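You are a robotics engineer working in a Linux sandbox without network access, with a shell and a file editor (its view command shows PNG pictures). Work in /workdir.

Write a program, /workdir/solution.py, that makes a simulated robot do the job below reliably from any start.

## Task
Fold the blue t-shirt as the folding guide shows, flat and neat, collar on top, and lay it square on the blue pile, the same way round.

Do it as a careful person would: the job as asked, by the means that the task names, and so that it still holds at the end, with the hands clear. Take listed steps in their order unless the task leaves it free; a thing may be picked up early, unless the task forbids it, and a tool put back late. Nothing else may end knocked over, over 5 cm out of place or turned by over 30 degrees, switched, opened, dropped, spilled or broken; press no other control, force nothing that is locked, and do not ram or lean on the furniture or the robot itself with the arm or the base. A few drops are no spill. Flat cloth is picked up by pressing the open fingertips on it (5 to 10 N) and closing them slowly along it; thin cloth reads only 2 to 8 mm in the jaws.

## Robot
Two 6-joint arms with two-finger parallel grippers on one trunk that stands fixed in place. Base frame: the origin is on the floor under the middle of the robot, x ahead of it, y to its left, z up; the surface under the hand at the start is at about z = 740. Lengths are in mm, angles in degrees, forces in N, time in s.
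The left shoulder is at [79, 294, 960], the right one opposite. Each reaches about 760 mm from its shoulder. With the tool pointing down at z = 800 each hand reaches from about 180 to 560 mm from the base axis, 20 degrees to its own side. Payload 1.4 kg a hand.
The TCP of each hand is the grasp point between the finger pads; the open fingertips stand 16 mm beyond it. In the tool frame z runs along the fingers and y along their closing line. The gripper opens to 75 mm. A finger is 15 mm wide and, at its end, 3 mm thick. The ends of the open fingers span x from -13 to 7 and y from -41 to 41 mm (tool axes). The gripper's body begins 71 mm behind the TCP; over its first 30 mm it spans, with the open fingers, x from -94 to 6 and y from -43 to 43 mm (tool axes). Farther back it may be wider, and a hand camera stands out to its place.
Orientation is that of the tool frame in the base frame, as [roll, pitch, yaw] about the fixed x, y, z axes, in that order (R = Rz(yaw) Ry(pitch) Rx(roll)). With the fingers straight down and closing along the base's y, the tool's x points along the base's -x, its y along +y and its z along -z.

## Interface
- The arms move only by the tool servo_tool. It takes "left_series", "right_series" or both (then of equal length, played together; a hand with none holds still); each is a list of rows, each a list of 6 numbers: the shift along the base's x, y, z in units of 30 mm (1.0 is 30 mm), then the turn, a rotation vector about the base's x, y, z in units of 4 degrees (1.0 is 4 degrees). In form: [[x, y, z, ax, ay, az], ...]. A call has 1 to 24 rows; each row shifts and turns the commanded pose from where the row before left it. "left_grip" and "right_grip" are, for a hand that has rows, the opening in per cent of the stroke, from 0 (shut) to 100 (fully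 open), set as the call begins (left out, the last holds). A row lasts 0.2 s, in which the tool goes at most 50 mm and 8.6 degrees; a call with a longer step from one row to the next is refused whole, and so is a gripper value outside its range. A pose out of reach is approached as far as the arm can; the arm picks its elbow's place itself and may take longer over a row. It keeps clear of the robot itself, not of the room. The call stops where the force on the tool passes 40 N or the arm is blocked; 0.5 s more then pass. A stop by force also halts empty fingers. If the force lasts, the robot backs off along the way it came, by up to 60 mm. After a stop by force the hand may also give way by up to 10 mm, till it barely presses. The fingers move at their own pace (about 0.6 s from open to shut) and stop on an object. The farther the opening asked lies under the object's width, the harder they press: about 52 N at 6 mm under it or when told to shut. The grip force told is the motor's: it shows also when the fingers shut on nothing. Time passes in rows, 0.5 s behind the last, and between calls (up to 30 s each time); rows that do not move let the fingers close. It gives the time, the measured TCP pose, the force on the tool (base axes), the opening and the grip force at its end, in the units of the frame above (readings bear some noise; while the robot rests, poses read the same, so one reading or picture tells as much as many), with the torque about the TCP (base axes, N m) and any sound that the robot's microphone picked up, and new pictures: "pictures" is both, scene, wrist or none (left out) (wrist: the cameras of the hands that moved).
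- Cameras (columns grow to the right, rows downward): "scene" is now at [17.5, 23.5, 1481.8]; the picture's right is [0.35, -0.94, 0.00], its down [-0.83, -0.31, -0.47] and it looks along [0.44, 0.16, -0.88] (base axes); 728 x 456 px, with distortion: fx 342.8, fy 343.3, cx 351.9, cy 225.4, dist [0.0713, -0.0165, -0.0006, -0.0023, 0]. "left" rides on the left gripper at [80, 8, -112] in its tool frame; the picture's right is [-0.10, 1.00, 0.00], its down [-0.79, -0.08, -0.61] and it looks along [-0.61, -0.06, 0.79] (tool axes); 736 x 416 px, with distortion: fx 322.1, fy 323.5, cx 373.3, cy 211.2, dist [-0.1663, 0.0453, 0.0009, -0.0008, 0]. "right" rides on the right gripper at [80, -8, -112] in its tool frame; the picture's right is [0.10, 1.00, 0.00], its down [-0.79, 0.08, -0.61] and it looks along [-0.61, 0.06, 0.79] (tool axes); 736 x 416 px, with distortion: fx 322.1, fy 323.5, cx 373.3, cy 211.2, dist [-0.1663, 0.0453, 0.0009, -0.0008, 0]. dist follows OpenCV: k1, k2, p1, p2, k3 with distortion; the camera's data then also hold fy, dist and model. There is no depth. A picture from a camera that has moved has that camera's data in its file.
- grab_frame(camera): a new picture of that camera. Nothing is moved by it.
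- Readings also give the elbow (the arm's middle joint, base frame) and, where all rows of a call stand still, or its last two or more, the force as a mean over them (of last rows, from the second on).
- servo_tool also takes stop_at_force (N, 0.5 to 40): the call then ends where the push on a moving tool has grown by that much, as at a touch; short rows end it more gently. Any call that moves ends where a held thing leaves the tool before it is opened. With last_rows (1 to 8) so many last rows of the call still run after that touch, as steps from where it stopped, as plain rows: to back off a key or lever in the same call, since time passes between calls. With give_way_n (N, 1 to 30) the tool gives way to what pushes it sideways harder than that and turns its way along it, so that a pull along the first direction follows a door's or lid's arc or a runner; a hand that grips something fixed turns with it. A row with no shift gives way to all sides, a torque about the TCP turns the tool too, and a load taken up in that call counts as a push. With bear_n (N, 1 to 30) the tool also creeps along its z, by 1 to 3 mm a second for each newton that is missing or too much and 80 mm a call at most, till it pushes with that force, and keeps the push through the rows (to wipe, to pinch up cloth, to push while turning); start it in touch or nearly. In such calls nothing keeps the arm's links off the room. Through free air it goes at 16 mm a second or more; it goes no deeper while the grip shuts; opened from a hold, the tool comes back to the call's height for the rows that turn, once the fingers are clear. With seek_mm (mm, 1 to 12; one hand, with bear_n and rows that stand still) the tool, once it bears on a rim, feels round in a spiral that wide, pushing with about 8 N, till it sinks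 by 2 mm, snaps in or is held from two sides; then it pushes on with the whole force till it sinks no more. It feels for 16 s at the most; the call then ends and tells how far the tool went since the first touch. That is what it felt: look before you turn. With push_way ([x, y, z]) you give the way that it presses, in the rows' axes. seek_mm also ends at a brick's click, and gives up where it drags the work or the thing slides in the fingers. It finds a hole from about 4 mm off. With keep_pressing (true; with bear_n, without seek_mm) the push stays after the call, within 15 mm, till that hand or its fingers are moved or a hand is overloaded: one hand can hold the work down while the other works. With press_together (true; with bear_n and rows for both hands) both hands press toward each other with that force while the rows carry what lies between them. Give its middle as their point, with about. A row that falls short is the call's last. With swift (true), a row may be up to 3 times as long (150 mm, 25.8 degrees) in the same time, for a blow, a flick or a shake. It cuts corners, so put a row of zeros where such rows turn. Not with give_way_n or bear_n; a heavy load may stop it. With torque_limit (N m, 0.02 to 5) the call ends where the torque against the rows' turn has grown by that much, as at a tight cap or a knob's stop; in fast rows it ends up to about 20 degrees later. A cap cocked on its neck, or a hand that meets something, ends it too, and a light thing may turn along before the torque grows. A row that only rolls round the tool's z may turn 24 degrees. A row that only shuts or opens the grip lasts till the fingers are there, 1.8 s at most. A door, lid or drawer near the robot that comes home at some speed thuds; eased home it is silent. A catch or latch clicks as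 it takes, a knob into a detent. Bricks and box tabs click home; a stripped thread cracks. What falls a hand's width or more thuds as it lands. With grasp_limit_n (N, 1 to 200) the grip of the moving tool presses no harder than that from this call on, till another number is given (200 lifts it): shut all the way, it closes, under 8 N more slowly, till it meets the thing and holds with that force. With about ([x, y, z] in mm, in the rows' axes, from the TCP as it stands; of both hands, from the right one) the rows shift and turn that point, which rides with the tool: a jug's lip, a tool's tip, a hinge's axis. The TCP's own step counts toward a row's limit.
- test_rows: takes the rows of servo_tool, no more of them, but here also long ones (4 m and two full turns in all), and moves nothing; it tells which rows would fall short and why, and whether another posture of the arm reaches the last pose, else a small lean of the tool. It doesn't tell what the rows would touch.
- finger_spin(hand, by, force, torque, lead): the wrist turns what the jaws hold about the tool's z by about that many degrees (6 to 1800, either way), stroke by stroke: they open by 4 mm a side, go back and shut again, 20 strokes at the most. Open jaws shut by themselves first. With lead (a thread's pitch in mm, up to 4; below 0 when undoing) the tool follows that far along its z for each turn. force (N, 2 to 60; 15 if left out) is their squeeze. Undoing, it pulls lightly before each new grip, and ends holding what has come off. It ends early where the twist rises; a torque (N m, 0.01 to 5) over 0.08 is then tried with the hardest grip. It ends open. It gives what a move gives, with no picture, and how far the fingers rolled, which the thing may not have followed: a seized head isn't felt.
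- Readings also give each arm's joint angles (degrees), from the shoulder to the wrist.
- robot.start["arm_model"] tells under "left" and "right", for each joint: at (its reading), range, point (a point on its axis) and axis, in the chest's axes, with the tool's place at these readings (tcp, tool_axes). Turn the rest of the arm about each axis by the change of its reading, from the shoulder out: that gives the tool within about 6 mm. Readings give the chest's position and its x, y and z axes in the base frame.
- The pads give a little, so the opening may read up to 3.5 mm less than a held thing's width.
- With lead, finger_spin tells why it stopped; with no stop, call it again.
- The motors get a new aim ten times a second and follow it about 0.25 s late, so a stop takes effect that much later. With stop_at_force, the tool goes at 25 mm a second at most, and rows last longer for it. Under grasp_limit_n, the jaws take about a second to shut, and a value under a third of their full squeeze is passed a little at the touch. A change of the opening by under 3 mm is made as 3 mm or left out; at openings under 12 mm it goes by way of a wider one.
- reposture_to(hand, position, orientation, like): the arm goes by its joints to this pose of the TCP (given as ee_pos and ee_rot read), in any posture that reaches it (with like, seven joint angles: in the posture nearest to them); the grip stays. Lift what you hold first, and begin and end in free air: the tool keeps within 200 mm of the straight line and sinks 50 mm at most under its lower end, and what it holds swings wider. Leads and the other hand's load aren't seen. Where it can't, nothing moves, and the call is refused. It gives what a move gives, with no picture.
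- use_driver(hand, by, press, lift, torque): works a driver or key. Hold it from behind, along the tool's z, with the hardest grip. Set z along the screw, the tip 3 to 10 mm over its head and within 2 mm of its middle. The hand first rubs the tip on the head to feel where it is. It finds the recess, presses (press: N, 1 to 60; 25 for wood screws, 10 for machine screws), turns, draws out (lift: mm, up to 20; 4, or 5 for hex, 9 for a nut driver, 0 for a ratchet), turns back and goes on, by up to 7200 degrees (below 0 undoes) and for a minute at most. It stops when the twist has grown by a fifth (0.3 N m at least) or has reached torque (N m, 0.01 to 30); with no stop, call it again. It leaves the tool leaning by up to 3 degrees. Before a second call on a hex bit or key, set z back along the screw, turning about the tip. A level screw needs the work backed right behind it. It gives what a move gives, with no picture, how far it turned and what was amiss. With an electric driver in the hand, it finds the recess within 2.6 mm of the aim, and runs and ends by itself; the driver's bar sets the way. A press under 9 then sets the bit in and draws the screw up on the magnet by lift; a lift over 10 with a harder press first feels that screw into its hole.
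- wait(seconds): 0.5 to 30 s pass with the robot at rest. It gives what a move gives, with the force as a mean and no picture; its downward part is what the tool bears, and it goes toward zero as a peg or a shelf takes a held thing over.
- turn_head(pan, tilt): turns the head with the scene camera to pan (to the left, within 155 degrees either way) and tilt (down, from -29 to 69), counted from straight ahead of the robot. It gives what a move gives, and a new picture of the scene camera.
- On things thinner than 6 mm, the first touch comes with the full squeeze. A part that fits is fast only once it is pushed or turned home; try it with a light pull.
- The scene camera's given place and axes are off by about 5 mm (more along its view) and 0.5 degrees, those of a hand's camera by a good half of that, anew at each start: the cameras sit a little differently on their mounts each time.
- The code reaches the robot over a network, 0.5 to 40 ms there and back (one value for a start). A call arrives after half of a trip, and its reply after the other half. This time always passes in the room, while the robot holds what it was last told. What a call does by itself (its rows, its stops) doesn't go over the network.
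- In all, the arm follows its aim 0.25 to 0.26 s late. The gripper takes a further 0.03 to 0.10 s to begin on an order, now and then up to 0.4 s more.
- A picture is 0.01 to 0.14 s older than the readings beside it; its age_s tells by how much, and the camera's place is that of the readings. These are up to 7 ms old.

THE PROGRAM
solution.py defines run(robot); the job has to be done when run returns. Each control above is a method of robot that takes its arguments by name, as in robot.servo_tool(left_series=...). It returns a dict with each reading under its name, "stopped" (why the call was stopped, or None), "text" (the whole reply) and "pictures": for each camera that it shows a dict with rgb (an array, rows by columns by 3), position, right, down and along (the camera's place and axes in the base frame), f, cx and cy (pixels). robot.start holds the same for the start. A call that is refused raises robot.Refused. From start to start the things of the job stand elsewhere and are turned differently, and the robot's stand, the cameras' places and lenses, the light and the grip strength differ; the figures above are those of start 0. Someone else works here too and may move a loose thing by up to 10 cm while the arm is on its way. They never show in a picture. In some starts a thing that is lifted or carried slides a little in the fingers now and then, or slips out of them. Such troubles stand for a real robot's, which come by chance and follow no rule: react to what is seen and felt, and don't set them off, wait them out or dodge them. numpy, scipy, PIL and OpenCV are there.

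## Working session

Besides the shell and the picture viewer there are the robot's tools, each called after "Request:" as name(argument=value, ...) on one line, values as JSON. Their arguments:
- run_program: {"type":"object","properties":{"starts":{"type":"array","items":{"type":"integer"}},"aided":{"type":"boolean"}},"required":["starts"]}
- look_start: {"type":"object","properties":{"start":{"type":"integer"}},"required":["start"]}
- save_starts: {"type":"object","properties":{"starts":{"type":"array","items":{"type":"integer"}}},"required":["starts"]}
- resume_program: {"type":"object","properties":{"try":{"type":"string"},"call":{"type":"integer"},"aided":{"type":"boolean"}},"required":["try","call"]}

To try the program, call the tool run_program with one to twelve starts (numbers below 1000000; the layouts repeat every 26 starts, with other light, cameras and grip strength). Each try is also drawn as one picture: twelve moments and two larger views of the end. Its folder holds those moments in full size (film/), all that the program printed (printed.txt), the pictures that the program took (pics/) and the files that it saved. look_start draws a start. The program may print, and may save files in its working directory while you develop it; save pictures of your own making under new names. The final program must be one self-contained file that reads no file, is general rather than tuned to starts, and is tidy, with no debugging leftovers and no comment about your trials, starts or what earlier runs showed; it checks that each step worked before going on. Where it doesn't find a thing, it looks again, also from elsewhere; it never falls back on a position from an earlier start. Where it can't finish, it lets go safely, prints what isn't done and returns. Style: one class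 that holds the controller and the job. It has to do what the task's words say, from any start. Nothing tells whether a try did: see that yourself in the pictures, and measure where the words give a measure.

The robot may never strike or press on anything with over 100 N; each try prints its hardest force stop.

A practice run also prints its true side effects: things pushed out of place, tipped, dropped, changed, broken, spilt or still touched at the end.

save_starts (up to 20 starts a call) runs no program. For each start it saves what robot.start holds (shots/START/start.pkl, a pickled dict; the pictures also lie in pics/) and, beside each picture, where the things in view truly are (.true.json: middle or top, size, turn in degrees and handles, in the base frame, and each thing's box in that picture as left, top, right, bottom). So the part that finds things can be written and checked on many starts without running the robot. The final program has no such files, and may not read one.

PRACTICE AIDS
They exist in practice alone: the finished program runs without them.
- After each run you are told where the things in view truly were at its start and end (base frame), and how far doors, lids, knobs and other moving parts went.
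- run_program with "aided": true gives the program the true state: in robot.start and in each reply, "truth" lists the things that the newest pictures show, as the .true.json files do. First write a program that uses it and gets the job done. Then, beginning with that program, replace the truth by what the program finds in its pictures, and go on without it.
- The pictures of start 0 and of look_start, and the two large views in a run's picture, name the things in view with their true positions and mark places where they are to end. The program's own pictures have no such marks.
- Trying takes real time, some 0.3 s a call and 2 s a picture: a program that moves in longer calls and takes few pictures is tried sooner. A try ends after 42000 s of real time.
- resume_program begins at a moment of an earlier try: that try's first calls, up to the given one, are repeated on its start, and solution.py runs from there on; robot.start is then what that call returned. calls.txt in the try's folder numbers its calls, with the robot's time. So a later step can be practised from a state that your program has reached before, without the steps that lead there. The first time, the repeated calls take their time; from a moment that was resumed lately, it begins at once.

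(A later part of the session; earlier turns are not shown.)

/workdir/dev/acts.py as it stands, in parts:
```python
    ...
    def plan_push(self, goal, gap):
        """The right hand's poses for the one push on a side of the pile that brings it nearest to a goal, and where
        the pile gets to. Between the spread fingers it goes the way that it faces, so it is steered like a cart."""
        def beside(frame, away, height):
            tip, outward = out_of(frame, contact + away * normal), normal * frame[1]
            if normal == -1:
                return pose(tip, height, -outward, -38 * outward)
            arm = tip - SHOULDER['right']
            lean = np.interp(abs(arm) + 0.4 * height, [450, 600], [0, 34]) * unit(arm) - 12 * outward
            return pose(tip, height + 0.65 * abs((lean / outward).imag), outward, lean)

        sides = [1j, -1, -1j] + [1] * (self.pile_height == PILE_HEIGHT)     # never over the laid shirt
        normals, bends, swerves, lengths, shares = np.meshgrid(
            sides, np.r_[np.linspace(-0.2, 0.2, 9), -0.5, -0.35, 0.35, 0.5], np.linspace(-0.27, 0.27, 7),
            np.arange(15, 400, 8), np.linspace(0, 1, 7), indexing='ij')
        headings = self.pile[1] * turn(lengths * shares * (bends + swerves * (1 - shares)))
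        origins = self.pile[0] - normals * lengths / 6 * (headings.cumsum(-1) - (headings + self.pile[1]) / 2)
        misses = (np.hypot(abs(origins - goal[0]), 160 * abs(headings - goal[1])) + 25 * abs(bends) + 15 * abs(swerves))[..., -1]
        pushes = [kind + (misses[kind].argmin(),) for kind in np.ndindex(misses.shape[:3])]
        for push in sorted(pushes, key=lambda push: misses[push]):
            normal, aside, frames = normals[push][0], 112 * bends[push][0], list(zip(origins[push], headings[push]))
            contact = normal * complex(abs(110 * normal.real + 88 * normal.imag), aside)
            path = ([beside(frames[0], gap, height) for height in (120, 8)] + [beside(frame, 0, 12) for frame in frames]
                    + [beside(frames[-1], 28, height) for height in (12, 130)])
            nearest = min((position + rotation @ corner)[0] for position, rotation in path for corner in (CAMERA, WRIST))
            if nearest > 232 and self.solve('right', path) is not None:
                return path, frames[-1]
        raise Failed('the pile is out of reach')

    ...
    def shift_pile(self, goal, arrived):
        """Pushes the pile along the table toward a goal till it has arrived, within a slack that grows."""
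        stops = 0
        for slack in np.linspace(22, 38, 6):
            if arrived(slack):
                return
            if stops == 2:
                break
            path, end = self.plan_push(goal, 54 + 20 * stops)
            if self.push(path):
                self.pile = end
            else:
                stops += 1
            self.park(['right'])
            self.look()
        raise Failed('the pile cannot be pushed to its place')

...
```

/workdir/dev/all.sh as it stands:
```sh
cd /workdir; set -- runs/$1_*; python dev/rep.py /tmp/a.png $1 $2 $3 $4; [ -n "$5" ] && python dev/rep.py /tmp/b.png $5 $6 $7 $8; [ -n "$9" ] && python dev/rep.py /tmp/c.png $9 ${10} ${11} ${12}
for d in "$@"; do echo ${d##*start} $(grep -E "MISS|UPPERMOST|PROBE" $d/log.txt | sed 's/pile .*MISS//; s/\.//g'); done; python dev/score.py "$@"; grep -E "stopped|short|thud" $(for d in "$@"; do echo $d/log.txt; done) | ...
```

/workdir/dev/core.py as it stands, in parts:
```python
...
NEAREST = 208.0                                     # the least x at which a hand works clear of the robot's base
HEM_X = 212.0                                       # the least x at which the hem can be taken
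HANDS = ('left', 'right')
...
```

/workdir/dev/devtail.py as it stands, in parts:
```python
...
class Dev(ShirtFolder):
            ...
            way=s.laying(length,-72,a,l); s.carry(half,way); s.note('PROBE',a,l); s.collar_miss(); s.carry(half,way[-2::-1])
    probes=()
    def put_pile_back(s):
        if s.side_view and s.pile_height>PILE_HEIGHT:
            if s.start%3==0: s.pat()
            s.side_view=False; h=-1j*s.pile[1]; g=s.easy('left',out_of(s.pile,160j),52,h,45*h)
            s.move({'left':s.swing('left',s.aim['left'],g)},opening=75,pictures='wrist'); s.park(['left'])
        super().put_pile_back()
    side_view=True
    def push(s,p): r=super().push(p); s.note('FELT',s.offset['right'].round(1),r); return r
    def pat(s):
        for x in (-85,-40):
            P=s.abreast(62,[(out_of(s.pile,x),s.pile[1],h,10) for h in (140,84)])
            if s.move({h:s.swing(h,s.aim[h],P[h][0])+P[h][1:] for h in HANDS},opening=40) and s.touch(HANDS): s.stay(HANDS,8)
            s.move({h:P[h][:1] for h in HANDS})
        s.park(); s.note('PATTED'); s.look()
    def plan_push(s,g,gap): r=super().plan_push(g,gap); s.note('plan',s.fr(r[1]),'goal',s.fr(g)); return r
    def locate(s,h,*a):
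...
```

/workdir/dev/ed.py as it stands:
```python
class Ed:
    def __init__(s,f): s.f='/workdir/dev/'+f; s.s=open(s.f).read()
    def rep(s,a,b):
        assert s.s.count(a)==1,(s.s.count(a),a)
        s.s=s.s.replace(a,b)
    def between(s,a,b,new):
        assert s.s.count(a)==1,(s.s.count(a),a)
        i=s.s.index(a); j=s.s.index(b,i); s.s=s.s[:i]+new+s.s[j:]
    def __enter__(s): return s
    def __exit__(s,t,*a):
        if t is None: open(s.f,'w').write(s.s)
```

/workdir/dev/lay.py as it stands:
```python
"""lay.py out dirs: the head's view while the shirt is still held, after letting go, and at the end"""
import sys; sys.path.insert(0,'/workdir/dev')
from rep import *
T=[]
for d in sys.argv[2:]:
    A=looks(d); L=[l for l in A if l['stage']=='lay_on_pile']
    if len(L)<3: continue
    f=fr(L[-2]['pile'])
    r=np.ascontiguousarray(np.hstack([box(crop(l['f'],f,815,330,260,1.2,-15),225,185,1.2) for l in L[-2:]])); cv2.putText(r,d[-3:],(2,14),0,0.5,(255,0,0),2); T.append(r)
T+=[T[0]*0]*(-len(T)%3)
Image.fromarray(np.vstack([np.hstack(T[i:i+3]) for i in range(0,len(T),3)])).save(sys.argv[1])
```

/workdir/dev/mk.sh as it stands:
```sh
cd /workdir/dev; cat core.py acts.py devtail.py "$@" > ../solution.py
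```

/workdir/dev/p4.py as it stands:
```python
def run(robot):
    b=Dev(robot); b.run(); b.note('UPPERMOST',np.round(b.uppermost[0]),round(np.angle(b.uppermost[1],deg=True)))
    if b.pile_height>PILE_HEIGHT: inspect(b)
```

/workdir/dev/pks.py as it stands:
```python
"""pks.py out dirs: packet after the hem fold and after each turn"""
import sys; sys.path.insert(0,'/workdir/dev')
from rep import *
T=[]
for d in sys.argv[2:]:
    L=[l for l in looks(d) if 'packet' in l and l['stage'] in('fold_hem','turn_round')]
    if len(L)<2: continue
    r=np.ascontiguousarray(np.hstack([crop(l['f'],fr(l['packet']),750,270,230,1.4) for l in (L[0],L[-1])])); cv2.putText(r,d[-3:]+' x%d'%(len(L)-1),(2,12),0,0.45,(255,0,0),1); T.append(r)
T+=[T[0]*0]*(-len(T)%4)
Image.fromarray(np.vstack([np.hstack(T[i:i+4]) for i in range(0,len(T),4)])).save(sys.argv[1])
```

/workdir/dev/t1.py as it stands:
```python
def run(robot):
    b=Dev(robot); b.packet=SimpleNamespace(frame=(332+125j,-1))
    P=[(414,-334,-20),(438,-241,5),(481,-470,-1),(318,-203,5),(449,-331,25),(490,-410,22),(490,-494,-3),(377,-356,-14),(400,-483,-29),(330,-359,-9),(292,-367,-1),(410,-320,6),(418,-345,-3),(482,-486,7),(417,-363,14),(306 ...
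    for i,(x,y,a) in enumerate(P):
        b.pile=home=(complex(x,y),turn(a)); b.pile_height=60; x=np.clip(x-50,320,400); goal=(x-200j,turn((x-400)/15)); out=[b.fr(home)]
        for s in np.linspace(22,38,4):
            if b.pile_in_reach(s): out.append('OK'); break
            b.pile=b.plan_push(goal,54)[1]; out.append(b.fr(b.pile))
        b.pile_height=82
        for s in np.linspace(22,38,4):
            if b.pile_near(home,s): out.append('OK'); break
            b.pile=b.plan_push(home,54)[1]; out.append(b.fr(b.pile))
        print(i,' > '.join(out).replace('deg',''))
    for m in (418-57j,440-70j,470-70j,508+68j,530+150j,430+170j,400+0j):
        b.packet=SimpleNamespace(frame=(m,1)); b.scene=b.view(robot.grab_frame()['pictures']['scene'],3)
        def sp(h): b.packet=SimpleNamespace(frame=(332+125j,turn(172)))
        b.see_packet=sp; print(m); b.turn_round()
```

```bash
cd /workdir; for s in 780 782 784 788; do grep -B2 "   !" runs/070_start$s/log.txt | cut -c1-120 | grep -v '^--'; done; python dev/score.py -a runs/070_start781 runs/070_start790;  python dev/lay.py /tmp/l.png runs/070_*
```

```text
135 lay_on_pile.stay l t 202.4 [ 330.9 -127.6  842.2] off [ 9.3 -8.2  5.4] F [-0.8, 0.2, 0.3] cop - w 32.5  
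135 lay_on_pile.stay r t 202.4 [ 335.2 -276.   832.7] off [ 0.7  1.8 -4. ] F [1.5, -0.7, -0.1] cop - w 32.0  
   ! left hand out of reach, approached as far as the arm can: row 1 (row 1: the arm can't take that pose from this post
77 pinch l t 104.0 [227.7   4.4 776.8] off [11.1  7.   2.1] F [-0.2, 0.8, 1.4] cop - w 35.9  
77 pinch r t 104.0 [ 230.7 -141.2  777.5] off [ 6.2 -0.7  4.9] F [0.6, 0.0, 1.8] cop - w 36.0  
   ! left hand out of reach, approached as far as the arm can: row 1 (row 1: the arm would meet the robot's body; short 
28 touch l t 33.0 [544.  282.5 759.5] off [ 1.4 -1.7  3.3] F [-0.6, -0.2, 5.2] cop -8 w 28.1  
29 pinch.press l t 34.0 [550.5 277.5 758.7] off [-2.7  2.4  3. ] F [-1.0, 0.0, 2.4] cop - w 1.4  
   ! left hand out of reach, approached as far as the arm can: row 2 (row 2: the arm can't take that pose from this post
77 pinch l t 103.1 [240.3 129.9 772.9] off [-0.7  2.9 -4.1] F [-1.0, 1.2, 1.2] cop - w 36.0  
77 pinch r t 103.1 [214.5 -19.9 777.2] off [  4.6 -11.4   2. ] F [0.1, 0.1, 1.6] cop - w 35.7  
   ! right hand out of reach, approached as far as the arm can: row 2 (row 2: the arm would meet the robot's body; short
79 let_go l t 104.6 [239.8 128.9 786.9] off [ -0.5  -1.  -31. ] F [-0.1, 0.5, -2.3] cop - w 36.0  
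79 let_go r t 104.6 [214.5 -20.  777.1] off [  0.   -0.1 -45.1] F [-0.9, 1.1, 1.4] cop - w 35.7  
   ! right hand out of reach, approached as far as the arm can: row 1 (row 1: the arm would meet the robot's body; short
80 park l t 105.3 [239.3 130.  819.1] off [ -20.7 -340.  -130.9] F [-0.4, -0.1, -0.9] cop - w 36.0  
80 park r t 105.3 [214.5 -20.  777.1] off [  14.5  580.  -172.9] F [0.1, -1.1, 0.1] cop - w 35.7  
   ! right hand out of reach, approached as far as the arm can: row 1 (row 1: the arm would meet the robot's body; short
070_start781 127 208x175 y -12 rot  -4 far  15 near -30 L  -6 R   9 neck  -5 worst 30 top 849
070_start781 132 unseen
070_start781 141 unseen
070_start790 135 185x174 y  -1 rot   0 far  -9 near -28 L  -7 R  -5 neck   9 worst 39 top 843
070_start790 140 unseen
070_start790 147 203x165 y   0 rot   0 far -12 near -12 L  -8 R  -7 neck  10 worst 21 top 843
```

View /tmp/l.png

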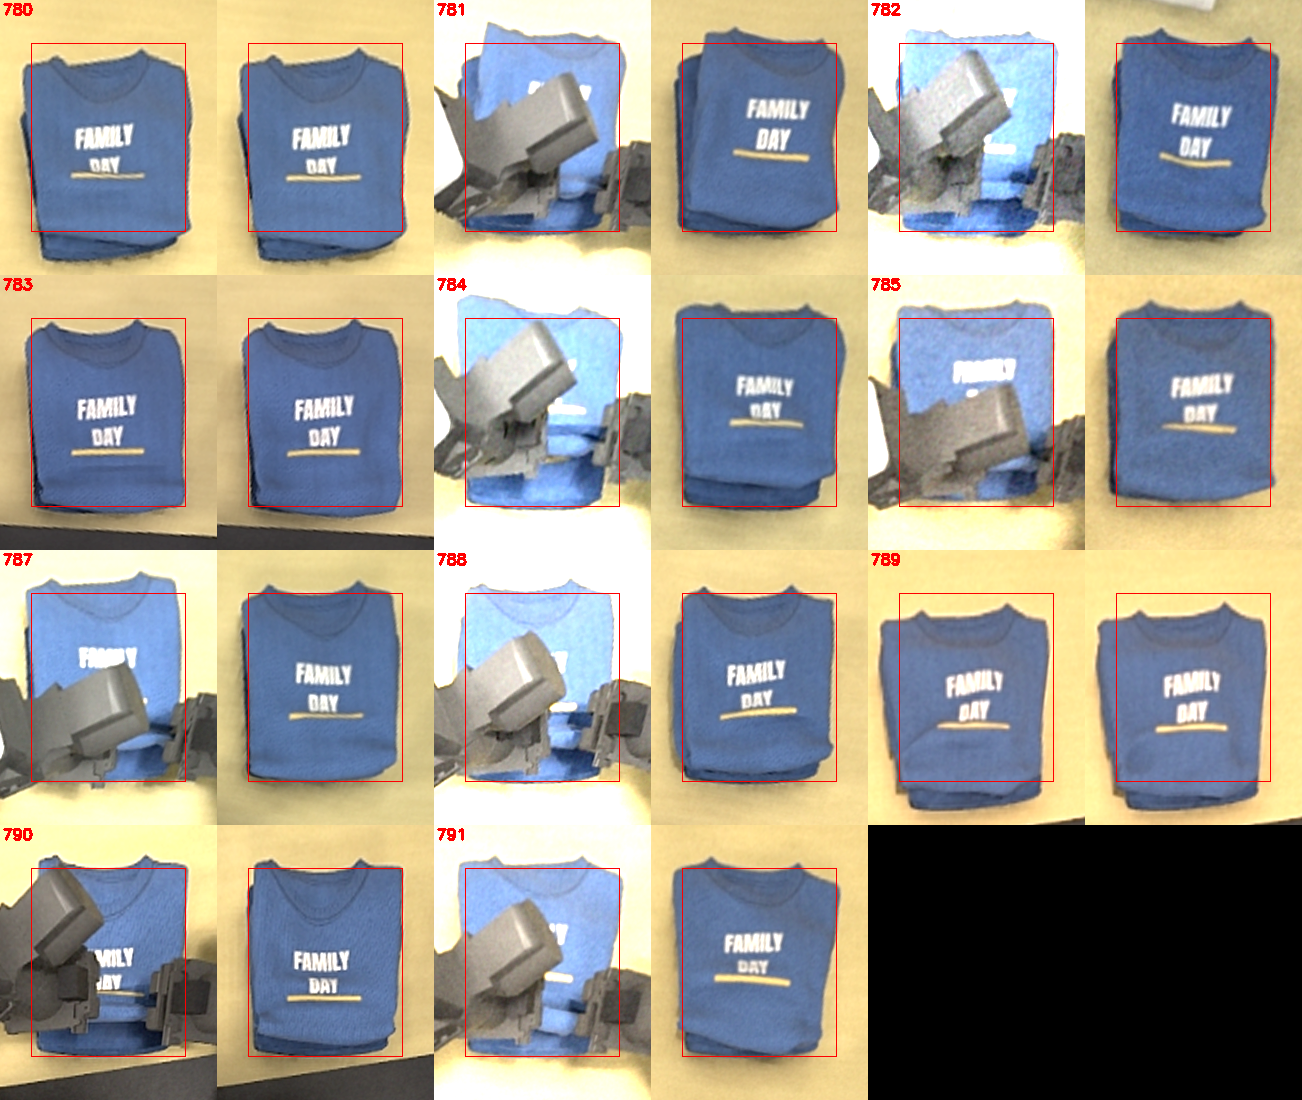

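```bash
cd /workdir; sed -n '/STAGE fold_hem/,/STAGE turn/p' runs/070_start788/log.txt | grep -vE " look |touch|^pile" | cut -c1-110 | head -42; grep "^shirt" runs/070_start788/log.txt | cut -c1-30 | tr '\n' ' ';  sed -n '/STAGE fold_hem/,/STAGE turn/p' runs/070_start782/log.txt | grep -E "locate|pinch|shirt|slide" | cut -c1-110 | head -22
```

```text
STAGE fold_hem call 75 real 875
76 pinch l t 102.1 [241.  132.7 779.4] off [ 0.   3.8 -4.8] F [0.3, -1.0, 1.9] cop - w 36.0  
76 pinch r t 102.1 [210.5  -8.8 781.2] off [ 0.4 -0.2 -3. ] F [0.2, -0.5, 1.7] cop - w 35.7  
locate left (-4-11j) 0.95 offset [11.  17.  -3.6]
locate right (-8+19j) 0.87 offset [ 9.   3.  -0.2]
77 pinch l t 103.1 [240.3 129.9 772.9] off [-0.7  2.9 -4.1] F [-1.0, 1.2, 1.2] cop - w 36.0  
77 pinch r t 103.1 [214.5 -19.9 777.2] off [  4.6 -11.4   2. ] F [0.1, 0.1, 1.6] cop - w 35.7  
   ! right hand out of reach, approached as far as the arm can: row 2 (row 2: the arm would meet the robot's b
78 let_go.stay l t 103.8 [240.3 129.9 772.9] off [0. 0. 0.] F [-0.2, 0.2, 1.9] cop - w 36.0  
78 let_go.stay r t 103.8 [214.5 -20.  777.1] off [ 0.  -0.1 -0.1] F [0.6, -0.5, 1.1] cop - w 35.7  
79 let_go l t 104.6 [239.8 128.9 786.9] off [ -0.5  -1.  -31. ] F [-0.1, 0.5, -2.3] cop - w 36.0  
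79 let_go r t 104.6 [214.5 -20.  777.1] off [  0.   -0.1 -45.1] F [-0.9, 1.1, 1.4] cop - w 35.7  
   ! right hand out of reach, approached as far as the arm can: row 1 (row 1: the arm would meet the robot's b
80 park l t 105.3 [239.3 130.  819.1] off [ -20.7 -340.  -130.9] F [-0.4, -0.1, -0.9] cop - w 36.0  
80 park r t 105.3 [214.5 -20.  777.1] off [  14.5  580.  -172.9] F [0.1, -1.1, 0.1] cop - w 35.7  
   ! right hand out of reach, approached as far as the arm can: row 1 (row 1: the arm would meet the robot's b
81 park r t 109.7 [ 198.9 -598.1  952.7] off [-1.1  1.9  2.7] F [-1.5, 3.1, -1.3] cop - w 35.7  
82 park l t 113.8 [262.  469.  949.4] off [ 2.  -1.  -0.6] F [-0.6, -0.7, 0.5] cop - w 36.0  
83 park l t 115.3 [262.3 469.3 950.2] off [ 2.3 -0.7  0.2] F [-1.0, -1.2, -0.7] cop - w 36.0  
83 park r t 115.3 [ 198.5 -598.6  952.7] off [-1.5  1.4  2.7] F [-1.2, 1.8, -1.2] cop - w 35.7  
shirt 216,64 -12deg 0.75 ([67, 78, 83, 87, 90, 91, 89, 90, 89], [0, 85, 88, 90, 86, 85, 82, 81, 77])
85 slide r t 120.1 [581.7 -16.7 768.3] off [-3.3  4.2  4.2] F [-3.6, -3.6, 1.0] cop - w 29.9  
88 slide.press r t 122.5 [601.8 -13.9 765.5] off [0.7 7.  7. ] F [-6.8, -2.2, 4.9] cop 2 w 29.9  
89 park r t 127.2 [ 200.  -598.2  945.7] off [ 0.   1.8 -4.3] F [1.6, -2.9, 0.4] cop - w 29.9  
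shirt 242,60 -11deg 0.73 ([77, 82, 85, 88, 89, 90, 87, 90, 90], [79, 84, 87, 89, 89, 86, 83, 80, 75])
91 pinch l t 131.6 [271.1 123.9 789.4] off [5.5 1.2 3.9] F [-0.7, -0.9, 0.7] cop - w 40.0  
91 pinch r t 131.6 [236.4 -11.6 783.5] off [-1.8  3.9 -2. ] F [-0.5, 0.3, 1.3] cop - w 39.7  
locate left (-1-3j) 0.95 offset [ 7.   6.  -3.6]
locate right (-0+4j) 0.96 offset [ 1.  22.  -0.2]
92 pinch l t 132.4 [268.9 123.6 771.8] off [6.  1.4 2.1] F [-0.2, 0.3, 0.5] cop - w 40.0  
92 pinch r t 132.4 [238.4 -17.2 773.5] off [-0.8  0.3 -2.1] F [0.2, 0.1, 0.1] cop - w 39.7  
locate left (-2-3j) 0.96 offset [ 6.   3.  -6.4]
locate right (-0-3j) 0.96 offset [ 1.  26.   2.1]
98 pinch.press l t 137.7 [288.6 115.5 760.5] off [ 4.1 -5.8  2. ] F [-0.2, 1.9, 11.4] cop 10 w 3.8  
98 pinch.press r t 137.7 [257.9 -10.  759.6] off [-0.9  8.3 -3. ] F [-1.5, -3.0, 15.3] cop -5 w 2.9  
99 fold_hem.carry l t 139.9 [250.1 127.4 952.5] off [ 1.1 -0.7 -0.4] F [0.2, 0.2, -1.3] cop - w 3.8  
99 fold_hem.carry r t 139.9 [220.1  -5.1 950.7] off [-1.9  3.2 -2.2] F [0.4, -2.7, -1.5] cop - w 2.6  
101 fold_hem.carry l t 143.9 [490.9  82.6 788.6] off [5.2 0.6 1.4] F [-5.4, 0.3, 1.6] cop - w 3.8  
101 fold_hem.carry r t 143.9 [461.8 -53.8 787.8] off [0.9 1.8 0.9] F [-3.8, -1.0, -0.2] cop - w 2.6  
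102 fold_hem.stay l t 144.9 [489.4  81.8 786.5] off [ 3.7 -0.2 -0.7] F [4.0, -1.2, -0.5] cop - w 23.8  
102 fold_hem.stay r t 144.9 [460.7 -54.2 787.5] off [-0.2  1.4  0.6] F [-4.3, -0.8, 0.9] cop - w 23.8  
103 fold_hem.carry l t 145.6 [506.8  79.1 786.7] off [ 2.7  0.4 -0.5] F [4.5, -1.7, -0.2] cop - w 23.8  
shirt 187,36 -8deg 0.88 ([164, shirt 232,46 -10deg 0.68 ([164 shirt 232,57 -11deg 0.86 ([79, shirt 232,57 -11deg 0.84 ([77, shirt 218,65 -12deg 0.71 ([67, shirt 217,66 -13deg 0.7 ([67,  shirt 216,64 -12deg 0.75 ([67, shirt 242,60 -11deg 0.73 ([77, 76 pinch l t 103.2 [217.3  -3.3 781.7] off [ 0.4 -0.5 -2.5] F [-0.4, -0.8, 1.4] cop - w 35.9  
76 pinch r t 103.2 [ 227.6 -143.5  783.8] off [ 2.1 -2.  -0.4] F [-0.7, 0.3, 1.5] cop - w 36.0  
locate left (-16-11j) 0.91 offset [ 0.  -1.  -0.4]
locate right (-7-4j) 0.95 offset [ 1.   4.  -2.6]
77 pinch l t 104.0 [227.7   4.4 776.8] off [11.1  7.   2.1] F [-0.2, 0.8, 1.4] cop - w 35.9  
77 pinch r t 104.0 [ 230.7 -141.2  777.5] off [ 6.2 -0.7  4.9] F [0.6, 0.0, 1.8] cop - w 36.0  
shirt 211,-72 4deg 0.86 ([77, 82, 85, 86, 88, 88, 86, 86, 85], [79, 83, 84, 87, 90, 87, 84, 83, 85])
82 slide r t 114.7 [588.3 -51.5 764.2] off [-0.4  0.9 -0.7] F [-3.8, -2.1, 1.8] cop - w 30.1  
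86 slide.press r t 118.0 [617.7 -45.8 761.3] off [2.8 6.6 3.4] F [-7.7, -2.4, 5.8] cop 5 w 30.3  
shirt 239,-70 4deg 0.86 ([79, 82, 86, 87, 88, 88, 87, 85, 86], [78, 82, 84, 86, 88, 87, 85, 84, 86])
89 pinch l t 127.0 [2.468e+02 3.000e-01 7.880e+02] off [1.6 0.4 2.5] F [0.6, -0.2, 1.1] cop - w 40.0  
89 pinch r t 127.0 [ 254.3 -138.8  781. ] off [-0.7 -0.1 -4.5] F [-1.1, 0.4, 1.6] cop - w 40.1  
locate left (3+2j) 0.93 offset [-16.  -12.   -0.4]
locate right (-1-3j) 0.99 offset [-6.   0.  -2.6]
90 pinch l t 127.8 [ 2.464e+02 -1.000e-01  7.728e+02] off [2.1 0.2 1.7] F [-0.5, 1.2, 1.9] cop - w 40.0  
90 pinch r t 127.8 [ 254.6 -138.7  773.1] off [-0.8  0.  -5. ] F [-0.5, -0.3, 1.0] cop - w 40.1  
locate left (1+5j) 0.94 offset [-13. -10.   4.]
locate right (-0-1j) 0.99 offset [-7.  -3.  -2.9]
96 pinch.press l t 132.8 [266.4 -11.8 760.9] off [ 3.1 -7.9  1.9] F [-1.7, 2.3, 10.2] cop 11 w 2.9  
96 pinch.press r t 132.8 [ 275.1 -130.3  760.4] off [-0.2  6.  -4.5] F [-2.7, -1.4, 13.3] cop -11 w 2.4  
```

```bash
cd /workdir; cat > dev/pu.py <<'E'
import sys
for d in sys.argv[1:]:
    last=None; plan=None; o=[]
    for l in open(d+'/log.txt'):
        w=l.replace('deg','').split()
        if w[0]=='plan': plan=w[1:3]; o.append('%s %s >(%s %s)'%(*last,*plan))
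        if w[0]=='pile':
            last=w[1:3]
            if plan: o[-1]+=' %s %s'%tuple(last); plan=None
        if w[0]=='STAGE' and w[1]=='lay_on_pile': break
    if o and int(o[0].split(',')[0])>400: print(d[-12:],' | '.join(o[:3]))
E
python dev/pu.py runs/061_* runs/063_* runs/069_* runs/070_*
```

```text
063_start733 494,-405 21 >(419,-197 -1) 419,-191 2
063_start734 479,-492 -2 >(419,-190 -2) 450,-195 -3
063_start739 405,-314 6 >(386,-189 -0) 388,-180 2
063_start742 405,-363 15 >(364,-194 -3) 364,-194 -3
063_start746 480,-359 3 >(435,-190 12) 438,-184 15 | 438,-184 15 >(442,-206 7) 440,-202 4
063_start750 465,-433 -36 >(455,-182 17) 487,-179 12 | 487,-179 12 >(490,-194 12) 487,-200 9
069_start758 457,-335 26 >(404,-196 3) 405,-199 6
069_start766 408,-344 -3 >(390,-195 4) 391,-187 8
069_start775 416,-442 -6 >(371,-201 6) 366,-198 12 | 366,-198 12 >(369,-221 1) 368,-216 4
070_start780 410,-323 -20 >(414,-197 5) 426,-184 8
070_start781 438,-249 5 >(433,-194 5) 434,-196 8
070_start782 477,-476 -1 >(419,-189 -1) 469,-195 -20 | 469,-195 -20 >(462,-225 -9) 458,-222 -14 | 458,-222 -14 >(463,-192 -3) 468,-174 6
070_start784 454,-332 27 >(408,-198 -2) 408,-197 2
070_start785 498,-421 20 >(397,-198 7) 394,-202 11
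070_start786 495,-496 -2 >(427,-187 -2) 475,-196 -20 | 475,-196 -20 >(465,-233 -12) 457,-236 -18 | 457,-236 -18 >(465,-198 -5) 470,-193 -5
```

```bash
cd /workdir/dev; python - <<'E'
from ed import Ed
with Ed('acts.py') as e:
    e.rep("""            normal, aside, frames = normals[push][0], 112 * bends[push][0], list(zip(origins[push], headings[push]))
""","""            normal, frames = normals[push][0], list(zip(origins[push], headings[push]))
            aside = 112 * bends[push][0] + 42 * swerves[push][0]
""")
    e.rep("""            path, end = self.plan_push(goal, 54 + 20 * stops)
""","""            path, end = self.plan_push(goal, 54 + 20 * stops)
            if abs(end[0] - self.pile[0]) < 30 and abs(end[0] - goal[0]) > 40:      # too short a way to steer in: back up
                path, end = self.plan_push((goal[0] - 200j * np.sign(goal[0].imag + 330), goal[1]), 54 + 20 * stops)
""")
    e.rep("np.linspace(22, 38, 6)","np.linspace(22, 38, 7)")
with Ed('core.py') as e:
    e.rep("HEM_X = 212.0 ","HEM_X = 218.0 ")
with Ed('devtail.py') as e:
    e.rep("            if s.start%3==0: s.pat()\n","")
    e.rep("    side_view=True\n","    side_view=False\n")
with Ed('t1.py') as e:
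    e.between("    P=[","    for i,","    P=[(490,-494,-3),(475,-196,-20),(487,-179,12),(470,-193,-5),(500,-220,-25),(329,-523,-29),(465,-432,-35),(520,-420,-30),(280,-500,-20),(280,-300,25)]\n")
    e.rep("b.pile=b.plan_push(goal,54)[1];","e=b.plan_push(goal,54)[1]; b.pile=b.plan_push((goal[0]-200j,goal[1]),54)[1] if abs(e[0]-b.pile[0])<30 and abs(e[0]-goal[0])>40 else e;")
E
sh mk.sh t1.py; cd /tmp && python /workdir/dev/fake.py 24 2>&1 | head -10;  sh /workdir/dev/mk.sh p4.py
```

```text
0 490,-494 -3 > 429,-183 -3 > OK > 490,-494 -3 > OK
1 475,-196 -20 > 464,-233 -12 > 469,-194 -4 > 415,-410 -4 > 396,-196 -4 > 402,-166 -15 > 398,-180 -15 > 402,-166 -15 > 398,-180 -15
2 487,-179 12 > 439,-418 -13 > 426,-188 -1 > OK > 427,-173 -1 > 426,-188 -1 > 427,-173 -1 > 426,-188 -1
3 470,-193 -5 > 413,-407 -5 > 401,-201 5 > OK > 400,-186 5 > 401,-201 5 > 400,-186 5 > 401,-201 5
4 500,-220 -25 > 487,-256 -11 > 493,-202 -0 > 433,-415 -11 > 418,-194 -0 > 413,-233 -14 > 428,-188 -23 > 422,-202 -23 > 428,-188 -23
5 329,-523 -29 > 319,-203 4 > OK > 329,-523 -29 > OK
6 465,-432 -35 > 457,-187 16 > OK > 465,-432 -35 > OK
7 520,-420 -30 > 478,-164 24 > 488,-209 1 > 436,-417 -10 > 416,-196 1 > 440,-440 -11 > 460,-389 -30 > 467,-376 -30 > 460,-389 -30
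8 280,-500 -20 > 250,-275 15 > 235,-206 8 > 215,-338 -13 > 214,-292 11 > 196,-375 -33 > 183,-393 -37 > 173,-405 -43 > 162,-415 -50
9 280,-300 25 > 253,-192 3 > OK > 258,-303 8 > 252,-281 20 > 247,-267 20 > 242,-253 20
```

Request:
run_program(starts=[793,794,795,796,797,798,799,802,805,808,812,758], aided=true)

```text
start 793: the program ran to its end; ended at 254 s after 169 calls; force stops 0; side effects: none; picture: runs/071_start793/film.png
truly, at the start (base frame, mm): blue t-shirt middle [482.0, -13.0, 742.0], its own corners (two of the hem, then the upper outer ends) [[258.0, -190.0, 742.0], [242.0, 143.0, 742.0], [584.0, 245.0, 743.0], [608.0, -259.0, 743.0]], the middle of its top edge [684.0, -3.0, 742.0], 100% lying open; folded blue t-shirt middle [482.0, -486.0, 792.0], turned -83.0 degrees; folded blue t-shirt middle [489.0, -487.0, 771.0], turned -82.0 degrees; folded blue t-shirt middle [494.0, -481.0, 750.0], turned -85.0 degrees
truly, at the end (base frame, mm): blue t-shirt middle [486.0, -474.0, 815.0], its own corners (two of the hem, then the upper outer ends) [[574.0, -420.0, 808.0], [541.0, -516.0, 809.0], [525.0, -437.0, 815.0], [562.0, -494.0, 803.0]], the middle of its top edge [613.0, -468.0, 802.0], 31% lying open; folded blue t-shirt middle [495.0, -471.0, 792.0], turned -80.0 degrees; folded blue t-shirt middle [501.0, -467.0, 771.0], turned -80.0 degrees; folded blue t-shirt middle [507.0, -454.0, 750.0], turned -72.0 degrees

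start 794: the program ran to its end; ended at 234 s after 149 calls; force stops 0; side effects: none; picture: runs/071_start794/film.png
truly, at the start (base frame, mm): blue t-shirt middle [412.0, 140.0, 742.0], its own corners (two of the hem, then the upper outer ends) [[175.0, -19.0, 742.0], [186.0, 314.0, 742.0], [535.0, 388.0, 743.0], [519.0, -116.0, 743.0]], the middle of its top edge [615.0, 133.0, 742.0], 100% lying open; folded blue t-shirt middle [417.0, -363.0, 792.0], turned -76.0 degrees; folded blue t-shirt middle [424.0, -363.0, 771.0], turned -75.0 degrees; folded blue t-shirt middle [428.0, -356.0, 750.0], turned -78.0 degrees
truly, at the end (base frame, mm): blue t-shirt middle [387.0, -373.0, 815.0], its own corners (two of the hem, then the upper outer ends) [[459.0, -300.0, 809.0], [446.0, -424.0, 807.0], [450.0, -327.0, 819.0], [463.0, -393.0, 803.0]], the middle of its top edge [512.0, -344.0, 804.0], 31% lying open; folded blue t-shirt middle [413.0, -366.0, 792.0], turned -80.0 degrees; folded blue t-shirt middle [420.0, -366.0, 771.0], turned -79.0 degrees; folded blue t-shirt middle [424.0, -363.0, 750.0], turned -78.0 degrees

start 795: the program ran to its end; ended at 204 s after 134 calls; force stops 0; side effects: none; picture: runs/071_start795/film.png
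truly, at the start (base frame, mm): blue t-shirt middle [448.0, 32.0, 742.0], its own corners (two of the hem, then the upper outer ends) [[259.0, -182.0, 742.0], [184.0, 142.0, 742.0], [502.0, 304.0, 743.0], [616.0, -188.0, 743.0]], the middle of its top edge [645.0, 78.0, 742.0], 100% lying open; folded blue t-shirt middle [306.0, -451.0, 792.0], turned -93.0 degrees; folded blue t-shirt middle [309.0, -460.0, 771.0], turned -92.0 degrees; folded blue t-shirt middle [314.0, -456.0, 750.0], turned -94.0 degrees; folding guide middle [777.0, -96.0, 873.0], turned -90.0 degrees
truly, at the end (base frame, mm): blue t-shirt middle [302.0, -445.0, 817.0], its own corners (two of the hem, then the upper outer ends) [[406.0, -405.0, 809.0], [364.0, -503.0, 811.0], [359.0, -419.0, 822.0], [359.0, -487.0, 815.0]], the middle of its top edge [419.0, -467.0, 804.0], 30% lying open; folded blue t-shirt middle [310.0, -448.0, 792.0], turned -93.0 degrees; folded blue t-shirt middle [314.0, -456.0, 771.0], turned -92.0 degrees; folded blue t-shirt middle [319.0, -457.0, 750.0], turned -93.0 degrees

start 796: the program ran to its end; ended at 237 s after 161 calls; force stops 2, the hardest at 52 N; side effects: none; picture: runs/071_start796/film.png
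truly, at the start (base frame, mm): blue t-shirt middle [464.0, 58.0, 742.0], its own corners (two of the hem, then the upper outer ends) [[225.0, -100.0, 742.0], [238.0, 233.0, 742.0], [588.0, 305.0, 743.0], [568.0, -199.0, 743.0]], the middle of its top edge [666.0, 50.0, 742.0], 100% lying open; folded blue t-shirt middle [330.0, -466.0, 792.0], turned -81.0 degrees; folded blue t-shirt middle [336.0, -467.0, 771.0], turned -80.0 degrees; folded blue t-shirt middle [341.0, -461.0, 750.0], turned -83.0 degrees
truly, at the end (base frame, mm): blue t-shirt middle [296.0, -480.0, 819.0], its own corners (two of the hem, then the upper outer ends) [[382.0, -426.0, 815.0], [359.0, -523.0, 806.0], [329.0, -417.0, 822.0], [343.0, -529.0, 815.0]], the middle of its top edge [424.0, -468.0, 804.0], 27% lying open; folded blue t-shirt middle [328.0, -473.0, 792.0], turned -87.0 degrees; folded blue t-shirt middle [333.0, -470.0, 771.0], turned -86.0 degrees; folded blue t-shirt middle [338.0, -466.0, 750.0], turned -83.0 degrees

start 797: the program ran to its end; ended at 237 s after 154 calls; force stops 0; side effects: none; picture: runs/071_start797/film.png
truly, at the start (base frame, mm): blue t-shirt middle [426.0, 153.0, 742.0], its own corners (two of the hem, then the upper outer ends) [[191.0, -8.0, 742.0], [199.0, 325.0, 742.0], [547.0, 403.0, 743.0], [535.0, -102.0, 743.0]], the middle of its top edge [629.0, 148.0, 742.0], 100% lying open; folded blue t-shirt middle [330.0, -279.0, 792.0], turned -84.0 degrees; folded blue t-shirt middle [336.0, -280.0, 771.0], turned -83.0 degrees; folded blue t-shirt middle [342.0, -276.0, 750.0], turned -86.0 degrees
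truly, at the end (base frame, mm): blue t-shirt middle [319.0, -275.0, 817.0], its own corners (two of the hem, then the upper outer ends) [[403.0, -245.0, 807.0], [386.0, -323.0, 810.0], [363.0, -223.0, 825.0], [365.0, -338.0, 820.0]], the middle of its top edge [447.0, -292.0, 799.0], 29% lying open; folded blue t-shirt middle [326.0, -277.0, 792.0], turned -89.0 degrees; folded blue t-shirt middle [333.0, -282.0, 771.0], turned -88.0 degrees; folded blue t-shirt middle [337.0, -280.0, 750.0], turned -88.0 degrees

start 798: the program ran to its end; ended at 214 s after 139 calls; force stops 1, the hardest at 58 N; side effects: none; picture: runs/071_start798/film.png
truly, at the start (base frame, mm): blue t-shirt middle [498.0, 87.0, 742.0], its own corners (two of the hem, then the upper outer ends) [[283.0, -102.0, 742.0], [250.0, 230.0, 742.0], [587.0, 349.0, 743.0], [637.0, -153.0, 743.0]], the middle of its top edge [699.0, 107.0, 742.0], 100% lying open; folded blue t-shirt middle [479.0, -363.0, 792.0], turned -88.0 degrees; folded blue t-shirt middle [486.0, -364.0, 771.0], turned -87.0 degrees; folded blue t-shirt middle [491.0, -358.0, 750.0], turned -89.0 degrees
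truly, at the end (base frame, mm): blue t-shirt middle [447.0, -368.0, 815.0], its own corners (two of the hem, then the upper outer ends) [[521.0, -355.0, 804.0], [530.0, -426.0, 807.0], [510.0, -332.0, 820.0], [486.0, -402.0, 812.0]], the middle of its top edge [572.0, -345.0, 804.0], 30% lying open; folded blue t-shirt middle [482.0, -355.0, 792.0], turned -86.0 degrees; folded blue t-shirt middle [489.0, -355.0, 771.0], turned -84.0 degrees; folded blue t-shirt middle [494.0, -354.0, 750.0], turned -86.0 degrees

start 799: the program ran to its end; ended at 132 s after 103 calls; force stops 0; side effects: none; picture: runs/071_start799/film.png
truly, at the start (base frame, mm): blue t-shirt middle [444.0, -82.0, 742.0], its own corners (two of the hem, then the upper outer ends) [[209.0, -244.0, 742.0], [215.0, 89.0, 742.0], [563.0, 168.0, 743.0], [553.0, -337.0, 743.0]], the middle of its top edge [646.0, -86.0, 742.0], 100% lying open; folded blue t-shirt middle [329.0, -523.0, 792.0], turned -119.0 degrees; folded blue t-shirt middle [327.0, -528.0, 771.0], turned -118.0 degrees; folded blue t-shirt middle [334.0, -524.0, 750.0], turned -121.0 degrees
truly, at the end (base frame, mm): blue t-shirt middle [454.0, -82.0, 749.0], its own corners (two of the hem, then the upper outer ends) [[232.0, -86.0, 756.0], [241.0, -75.0, 756.0], [551.0, -104.0, 758.0], [557.0, -35.0, 770.0]], the middle of its top edge [653.0, -99.0, 742.0], 49% lying open; folded blue t-shirt middle [329.0, -523.0, 792.0], turned -119.0 degrees; folded blue t-shirt middle [327.0, -528.0, 771.0], turned -118.0 degrees; folded blue t-shirt middle [334.0, -524.0, 750.0], turned -121.0 degrees
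The job is not finished: the hands were stopped while carrying the shirt

start 802: the program ran to its end; ended at 255 s after 160 calls; force stops 0; side effects: none; picture: runs/071_start802/film.png
truly, at the start (base frame, mm): blue t-shirt middle [492.0, -5.0, 742.0], its own corners (two of the hem, then the upper outer ends) [[291.0, -208.0, 742.0], [235.0, 120.0, 742.0], [562.0, 263.0, 743.0], [647.0, -234.0, 743.0]], the middle of its top edge [691.0, 30.0, 742.0], 100% lying open; folded blue t-shirt middle [465.0, -432.0, 792.0], turned -125.0 degrees; folded blue t-shirt middle [462.0, -436.0, 771.0], turned -124.0 degrees; folded blue t-shirt middle [470.0, -435.0, 750.0], turned -127.0 degrees
truly, at the end (base frame, mm): blue t-shirt middle [462.0, -404.0, 817.0], its own corners (two of the hem, then the upper outer ends) [[538.0, -448.0, 808.0], [477.0, -485.0, 809.0], [530.0, -401.0, 817.0], [441.0, -463.0, 824.0]], the middle of its top edge [540.0, -503.0, 804.0], 28% lying open; folded blue t-shirt middle [474.0, -413.0, 792.0], turned -135.0 degrees; folded blue t-shirt middle [470.0, -413.0, 771.0], turned -133.0 degrees; folded blue t-shirt middle [472.0, -412.0, 750.0], turned -129.0 degrees

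start 805: the program ran to its end; ended at 209 s after 142 calls; force stops 0; side effects: none; picture: runs/071_start805/film.png
truly, at the start (base frame, mm): blue t-shirt middle [440.0, 33.0, 742.0], its own corners (two of the hem, then the upper outer ends) [[222.0, -151.0, 742.0], [196.0, 181.0, 742.0], [535.0, 294.0, 743.0], [574.0, -210.0, 743.0]], the middle of its top edge [642.0, 49.0, 742.0], 100% lying open; folded blue t-shirt middle [317.0, -274.0, 792.0], turned -85.0 degrees; folded blue t-shirt middle [324.0, -278.0, 771.0], turned -84.0 degrees; folded blue t-shirt middle [328.0, -273.0, 750.0], turned -87.0 degrees
truly, at the end (base frame, mm): blue t-shirt middle [320.0, -264.0, 817.0], its own corners (two of the hem, then the upper outer ends) [[410.0, -218.0, 807.0], [392.0, -298.0, 805.0], [352.0, -228.0, 815.0], [387.0, -285.0, 810.0]], the middle of its top edge [442.0, -278.0, 801.0], 29% lying open; folded blue t-shirt middle [322.0, -262.0, 792.0], turned -84.0 degrees; folded blue t-shirt middle [329.0, -264.0, 771.0], turned -83.0 degrees; folded blue t-shirt middle [334.0, -264.0, 750.0], turned -85.0 degrees

start 808: the program ran to its end; ended at 262 s after 170 calls; force stops 0; side effects: none; picture: runs/071_start808/film.png
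truly, at the start (base frame, mm): blue t-shirt middle [412.0, -55.0, 742.0], its own corners (two of the hem, then the upper outer ends) [[192.0, -237.0, 742.0], [169.0, 95.0, 742.0], [509.0, 204.0, 743.0], [543.0, -299.0, 743.0]], the middle of its top edge [614.0, -42.0, 742.0], 100% lying open; folded blue t-shirt middle [481.0, -470.0, 792.0], turned -91.0 degrees; folded blue t-shirt middle [484.0, -478.0, 771.0], turned -90.0 degrees; folded blue t-shirt middle [490.0, -474.0, 750.0], turned -93.0 degrees
truly, at the end (base frame, mm): blue t-shirt middle [456.0, -459.0, 814.0], its own corners (two of the hem, then the upper outer ends) [[540.0, -432.0, 807.0], [530.0, -505.0, 807.0], [497.0, -398.0, 824.0], [514.0, -501.0, 814.0]], the middle of its top edge [581.0, -458.0, 804.0], 29% lying open; folded blue t-shirt middle [478.0, -464.0, 792.0], turned -89.0 degrees; folded blue t-shirt middle [485.0, -467.0, 771.0], turned -87.0 degrees; folded blue t-shirt middle [498.0, -470.0, 750.0], turned -89.0 degrees

start 812: the program ran to its end; ended at 257 s after 161 calls; force stops 0; side effects: none; picture: runs/071_start812/film.png
truly, at the start (base frame, mm): blue t-shirt middle [492.0, -24.0, 742.0], its own corners (two of the hem, then the upper outer ends) [[278.0, -213.0, 742.0], [245.0, 119.0, 742.0], [582.0, 238.0, 743.0], [631.0, -264.0, 743.0]], the middle of its top edge [694.0, -4.0, 742.0], 100% lying open; folded blue t-shirt middle [490.0, -494.0, 792.0], turned -93.0 degrees; folded blue t-shirt middle [493.0, -503.0, 771.0], turned -92.0 degrees; folded blue t-shirt middle [499.0, -499.0, 750.0], turned -94.0 degrees
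truly, at the end (base frame, mm): blue t-shirt middle [465.0, -498.0, 817.0], its own corners (two of the hem, then the upper outer ends) [[543.0, -475.0, 807.0], [555.0, -537.0, 808.0], [512.0, -458.0, 825.0], [493.0, -562.0, 818.0]], the middle of its top edge [585.0, -519.0, 804.0], 28% lying open; folded blue t-shirt middle [488.0, -502.0, 792.0], turned -89.0 degrees; folded blue t-shirt middle [493.0, -504.0, 771.0], turned -88.0 degrees; folded blue t-shirt middle [503.0, -507.0, 750.0], turned -92.0 degrees

start 758: the program ran to its end; ended at 208 s after 144 calls; force stops 0; side effects: none; picture: runs/071_start758/film.png
truly, at the start (base frame, mm): blue t-shirt middle [510.0, 69.0, 742.0], its own corners (two of the hem, then the upper outer ends) [[289.0, -112.0, 742.0], [268.0, 220.0, 742.0], [608.0, 328.0, 743.0], [639.0, -176.0, 743.0]], the middle of its top edge [712.0, 81.0, 742.0], 100% lying open; folded blue t-shirt middle [449.0, -331.0, 792.0], turned -65.0 degrees; folded blue t-shirt middle [455.0, -340.0, 771.0], turned -64.0 degrees; folded blue t-shirt middle [458.0, -331.0, 750.0], turned -67.0 degrees
truly, at the end (base frame, mm): blue t-shirt middle [453.0, -336.0, 816.0], its own corners (two of the hem, then the upper outer ends) [[532.0, -262.0, 807.0], [574.0, -363.0, 813.0], [467.0, -285.0, 817.0], [533.0, -309.0, 811.0]], the middle of its top edge [558.0, -314.0, 805.0], 28% lying open; folded blue t-shirt middle [455.0, -334.0, 792.0], turned -63.0 degrees; folded blue t-shirt middle [460.0, -341.0, 771.0], turned -61.0 degrees; folded blue t-shirt middle [459.0, -331.0, 750.0], turned -60.0 degrees
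```

```bash
cd /workdir; bash dev/all.sh 071; python dev/pu.py runs/071_*; python dev/lay.py /tmp/l.png runs/071_*;  python dev/pks.py /tmp/p.png runs/070_* runs/071_*
```

```text
758 [ 26 -31 -5] [27 -1 2] UPPERMOST (14-15j) -6
793 [16 0 -1] UPPERMOST (28-8j) -6
794 [23 41 7] [19 -5 -2] UPPERMOST (14-7j) -3
795 [20 -8 0] UPPERMOST (20-9j) -8
796 [11 25 9] [11 4 0] UPPERMOST (15-2j) 2
797 [17 -2 -3] UPPERMOST (32-6j) -9
798 [13 27 9] [ 15 -13 0] UPPERMOST (3+2j) 1
799 UPPERMOST 0j 0
802 [16 0 -3] UPPERMOST (25-13j) -7
805 [18 -9 -3] UPPERMOST (29-18j) -6
808 [20 12 3] UPPERMOST (14-9j) -9
812 [ 7 -8 -3] UPPERMOST (12-12j) -7
071_start758 143 211x182 y  -2 rot  -5 far  -4 near  -4 L  -1 R  21 neck -16 worst 21 top 837
071_start793 168 232x187 y   0 rot  -4 far  11 near   0 L   0 R  12 neck  -9 worst 12 top 842
071_start794 148 229x176 y   1 rot   1 far  -4 near   9 L  10 R   1 neck   0 worst 10 top 841
071_start795 133 224x187 y   2 rot  -5 far   4 near  -4 L   3 R  17 neck  -4 worst 17 top 837
071_start796 160 221x166 y   0 rot   2 far  -9 near   8 L  -5 R  -9 neck  -4 worst 18 top 852
071_start797 153 233x175 y  -1 rot  -5 far  15 near   0 L   3 R   2 neck  -5 worst 15 top 838
071_start798 138 222x181 y  -6 rot   0 far -15 near  13 L   0 R  10 neck   8 worst 15 top 837
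071_start799 not laid
071_start802 159 224x173 y  -6 rot  -4 far   4 near  -7 L  -8 R  10 neck  -1 worst 11 top 842
071_start805 141 224x183 y  -4 rot  -1 far  12 near -10 L  -1 R  12 neck -20 worst 20 top 842
071_start808 169 228x176 y   7 rot   2 far  -2 near   4 L   8 R -11 neck  -8 worst 11 top 834
071_start812 160 219x176 y  -3 rot  -8 far  -8 near   2 L   3 R  12 neck   0 worst 12 top 838
t796/log.txt:88 pinch.press l t 110.0 [246.6 126.9 760. ] off [-11.9  -3.5  -1.3] F [0.3, 0.8, 1.1] cop - w 2.0 stopped in row 4 (left hand): the force on the tool passed its limit at 52 N (the readings are from after the  
t796/log.txt:88 pinch.press r t 110.0 [250.9  -5.2 761.4] off [-3.7  4.8  2. ] F [1.1, 1.2, 1.4] cop - w 2.2 stopped in row 4 (left hand): the force on the tool passed its limit at 52 N (the readings are from after the  
t796/log.txt:150 push r t 214.9 [ 303.4 -272.1  762.4] off [ -11.9   77.7 -123.2] F [-2.2, 3.2, 13.2] cop -32 w 74.6 stopped in row 18 (right hand): the force on the tool passed its limit at 44 N (the readings are from after th 
t797/log.txt:   ! left hand out of reach, approached as far as the arm can: row 2 (row 2: the arm would meet the robot's body; short by 7.0 mm and 0.0 degrees)
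t797/log.txt:   ! left hand out of reach, approached as far as the arm can: row 2 (row 2: the arm would meet the robot's body; short by 16.0 mm and 0.0 degrees)
t797/log.txt:   ! left hand out of reach, approached as far as the arm can: row 1 (row 1: the arm would meet the robot's body; short by 34.0 mm and 0.0 degrees)
t797/log.txt:   ! left hand out of reach, approached as far as the arm can: row 1 (row 1: the arm would meet the robot's body; short by 32.0 mm and 0.0 degrees)
t798/log.txt:80 pinch.press l t 105.5 [282.5 157.6 758.6] off [-8.4 -0.4 -5.7] F [-1.8, 3.2, 10.2] cop 4 w 1.6 stopped in row 4 (left hand): the force on the tool passed its limit at 58 N (the readings are from after the  
t798/log.txt:80 pinch.press r t 105.5 [303.8  18.2 761.6] off [ 2.6  9.5 -1. ] F [-1.0, 0.4, 3.7] cop - w 3.2 stopped in row 4 (left hand): the force on the tool passed its limit at 58 N (the readings are from after the  
t799/log.txt:100 fold_hem.carry l t 125.0 [228.1 -12.6 951.3] off [-7.5 -1.8 -1.6] F [-0.6, 1.0, 0.5] cop - w 0.0 stopped in row 8 (left hand): the held thing left the tool; the commanded pose is now the measured one 
t799/log.txt:100 fold_hem.carry r t 125.0 [ 234.9 -138.9  950.4] off [ 1.  -7.  -2.6] F [0.3, -1.2, -0.1] cop - w 12.1 stopped in row 8 (left hand): the held thing left the tool; the commanded pose is now the measured one 
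071_start758 458,-336 27 >(402,-197 4) 400,-199 4
071_start793 483,-479 7 >(402,-196 7) 456,-193 -14 | 456,-193 -14 >(450,-223 -9) 446,-217 -12 | 446,-217 -12 >(450,-194 -8)
071_start794 408,-365 15 >(366,-196 -3) 361,-194 -2
071_start798 480,-360 3 >(445,-181 3) 445,-179 6
071_start802 462,-423 -36 >(460,-178 15) 500,-160 9 | 500,-160 9 >(504,-183 9) | 500,-160 9 >(430,-410 -17) 450,-394 -17
071_start808 469,-472 -2 >(415,-192 -2) 457,-197 -17 | 457,-197 -17 >(449,-227 -11) 444,-227 -14 | 444,-227 -14 >(449,-196 -3) 453,-184 3
071_start812 479,-501 -2 >(413,-192 -2) 475,-213 -23 | 475,-213 -23 >(466,-243 -12) 458,-256 -15 | 458,-256 -15 >(463,-202 4) 466,-205 4
```

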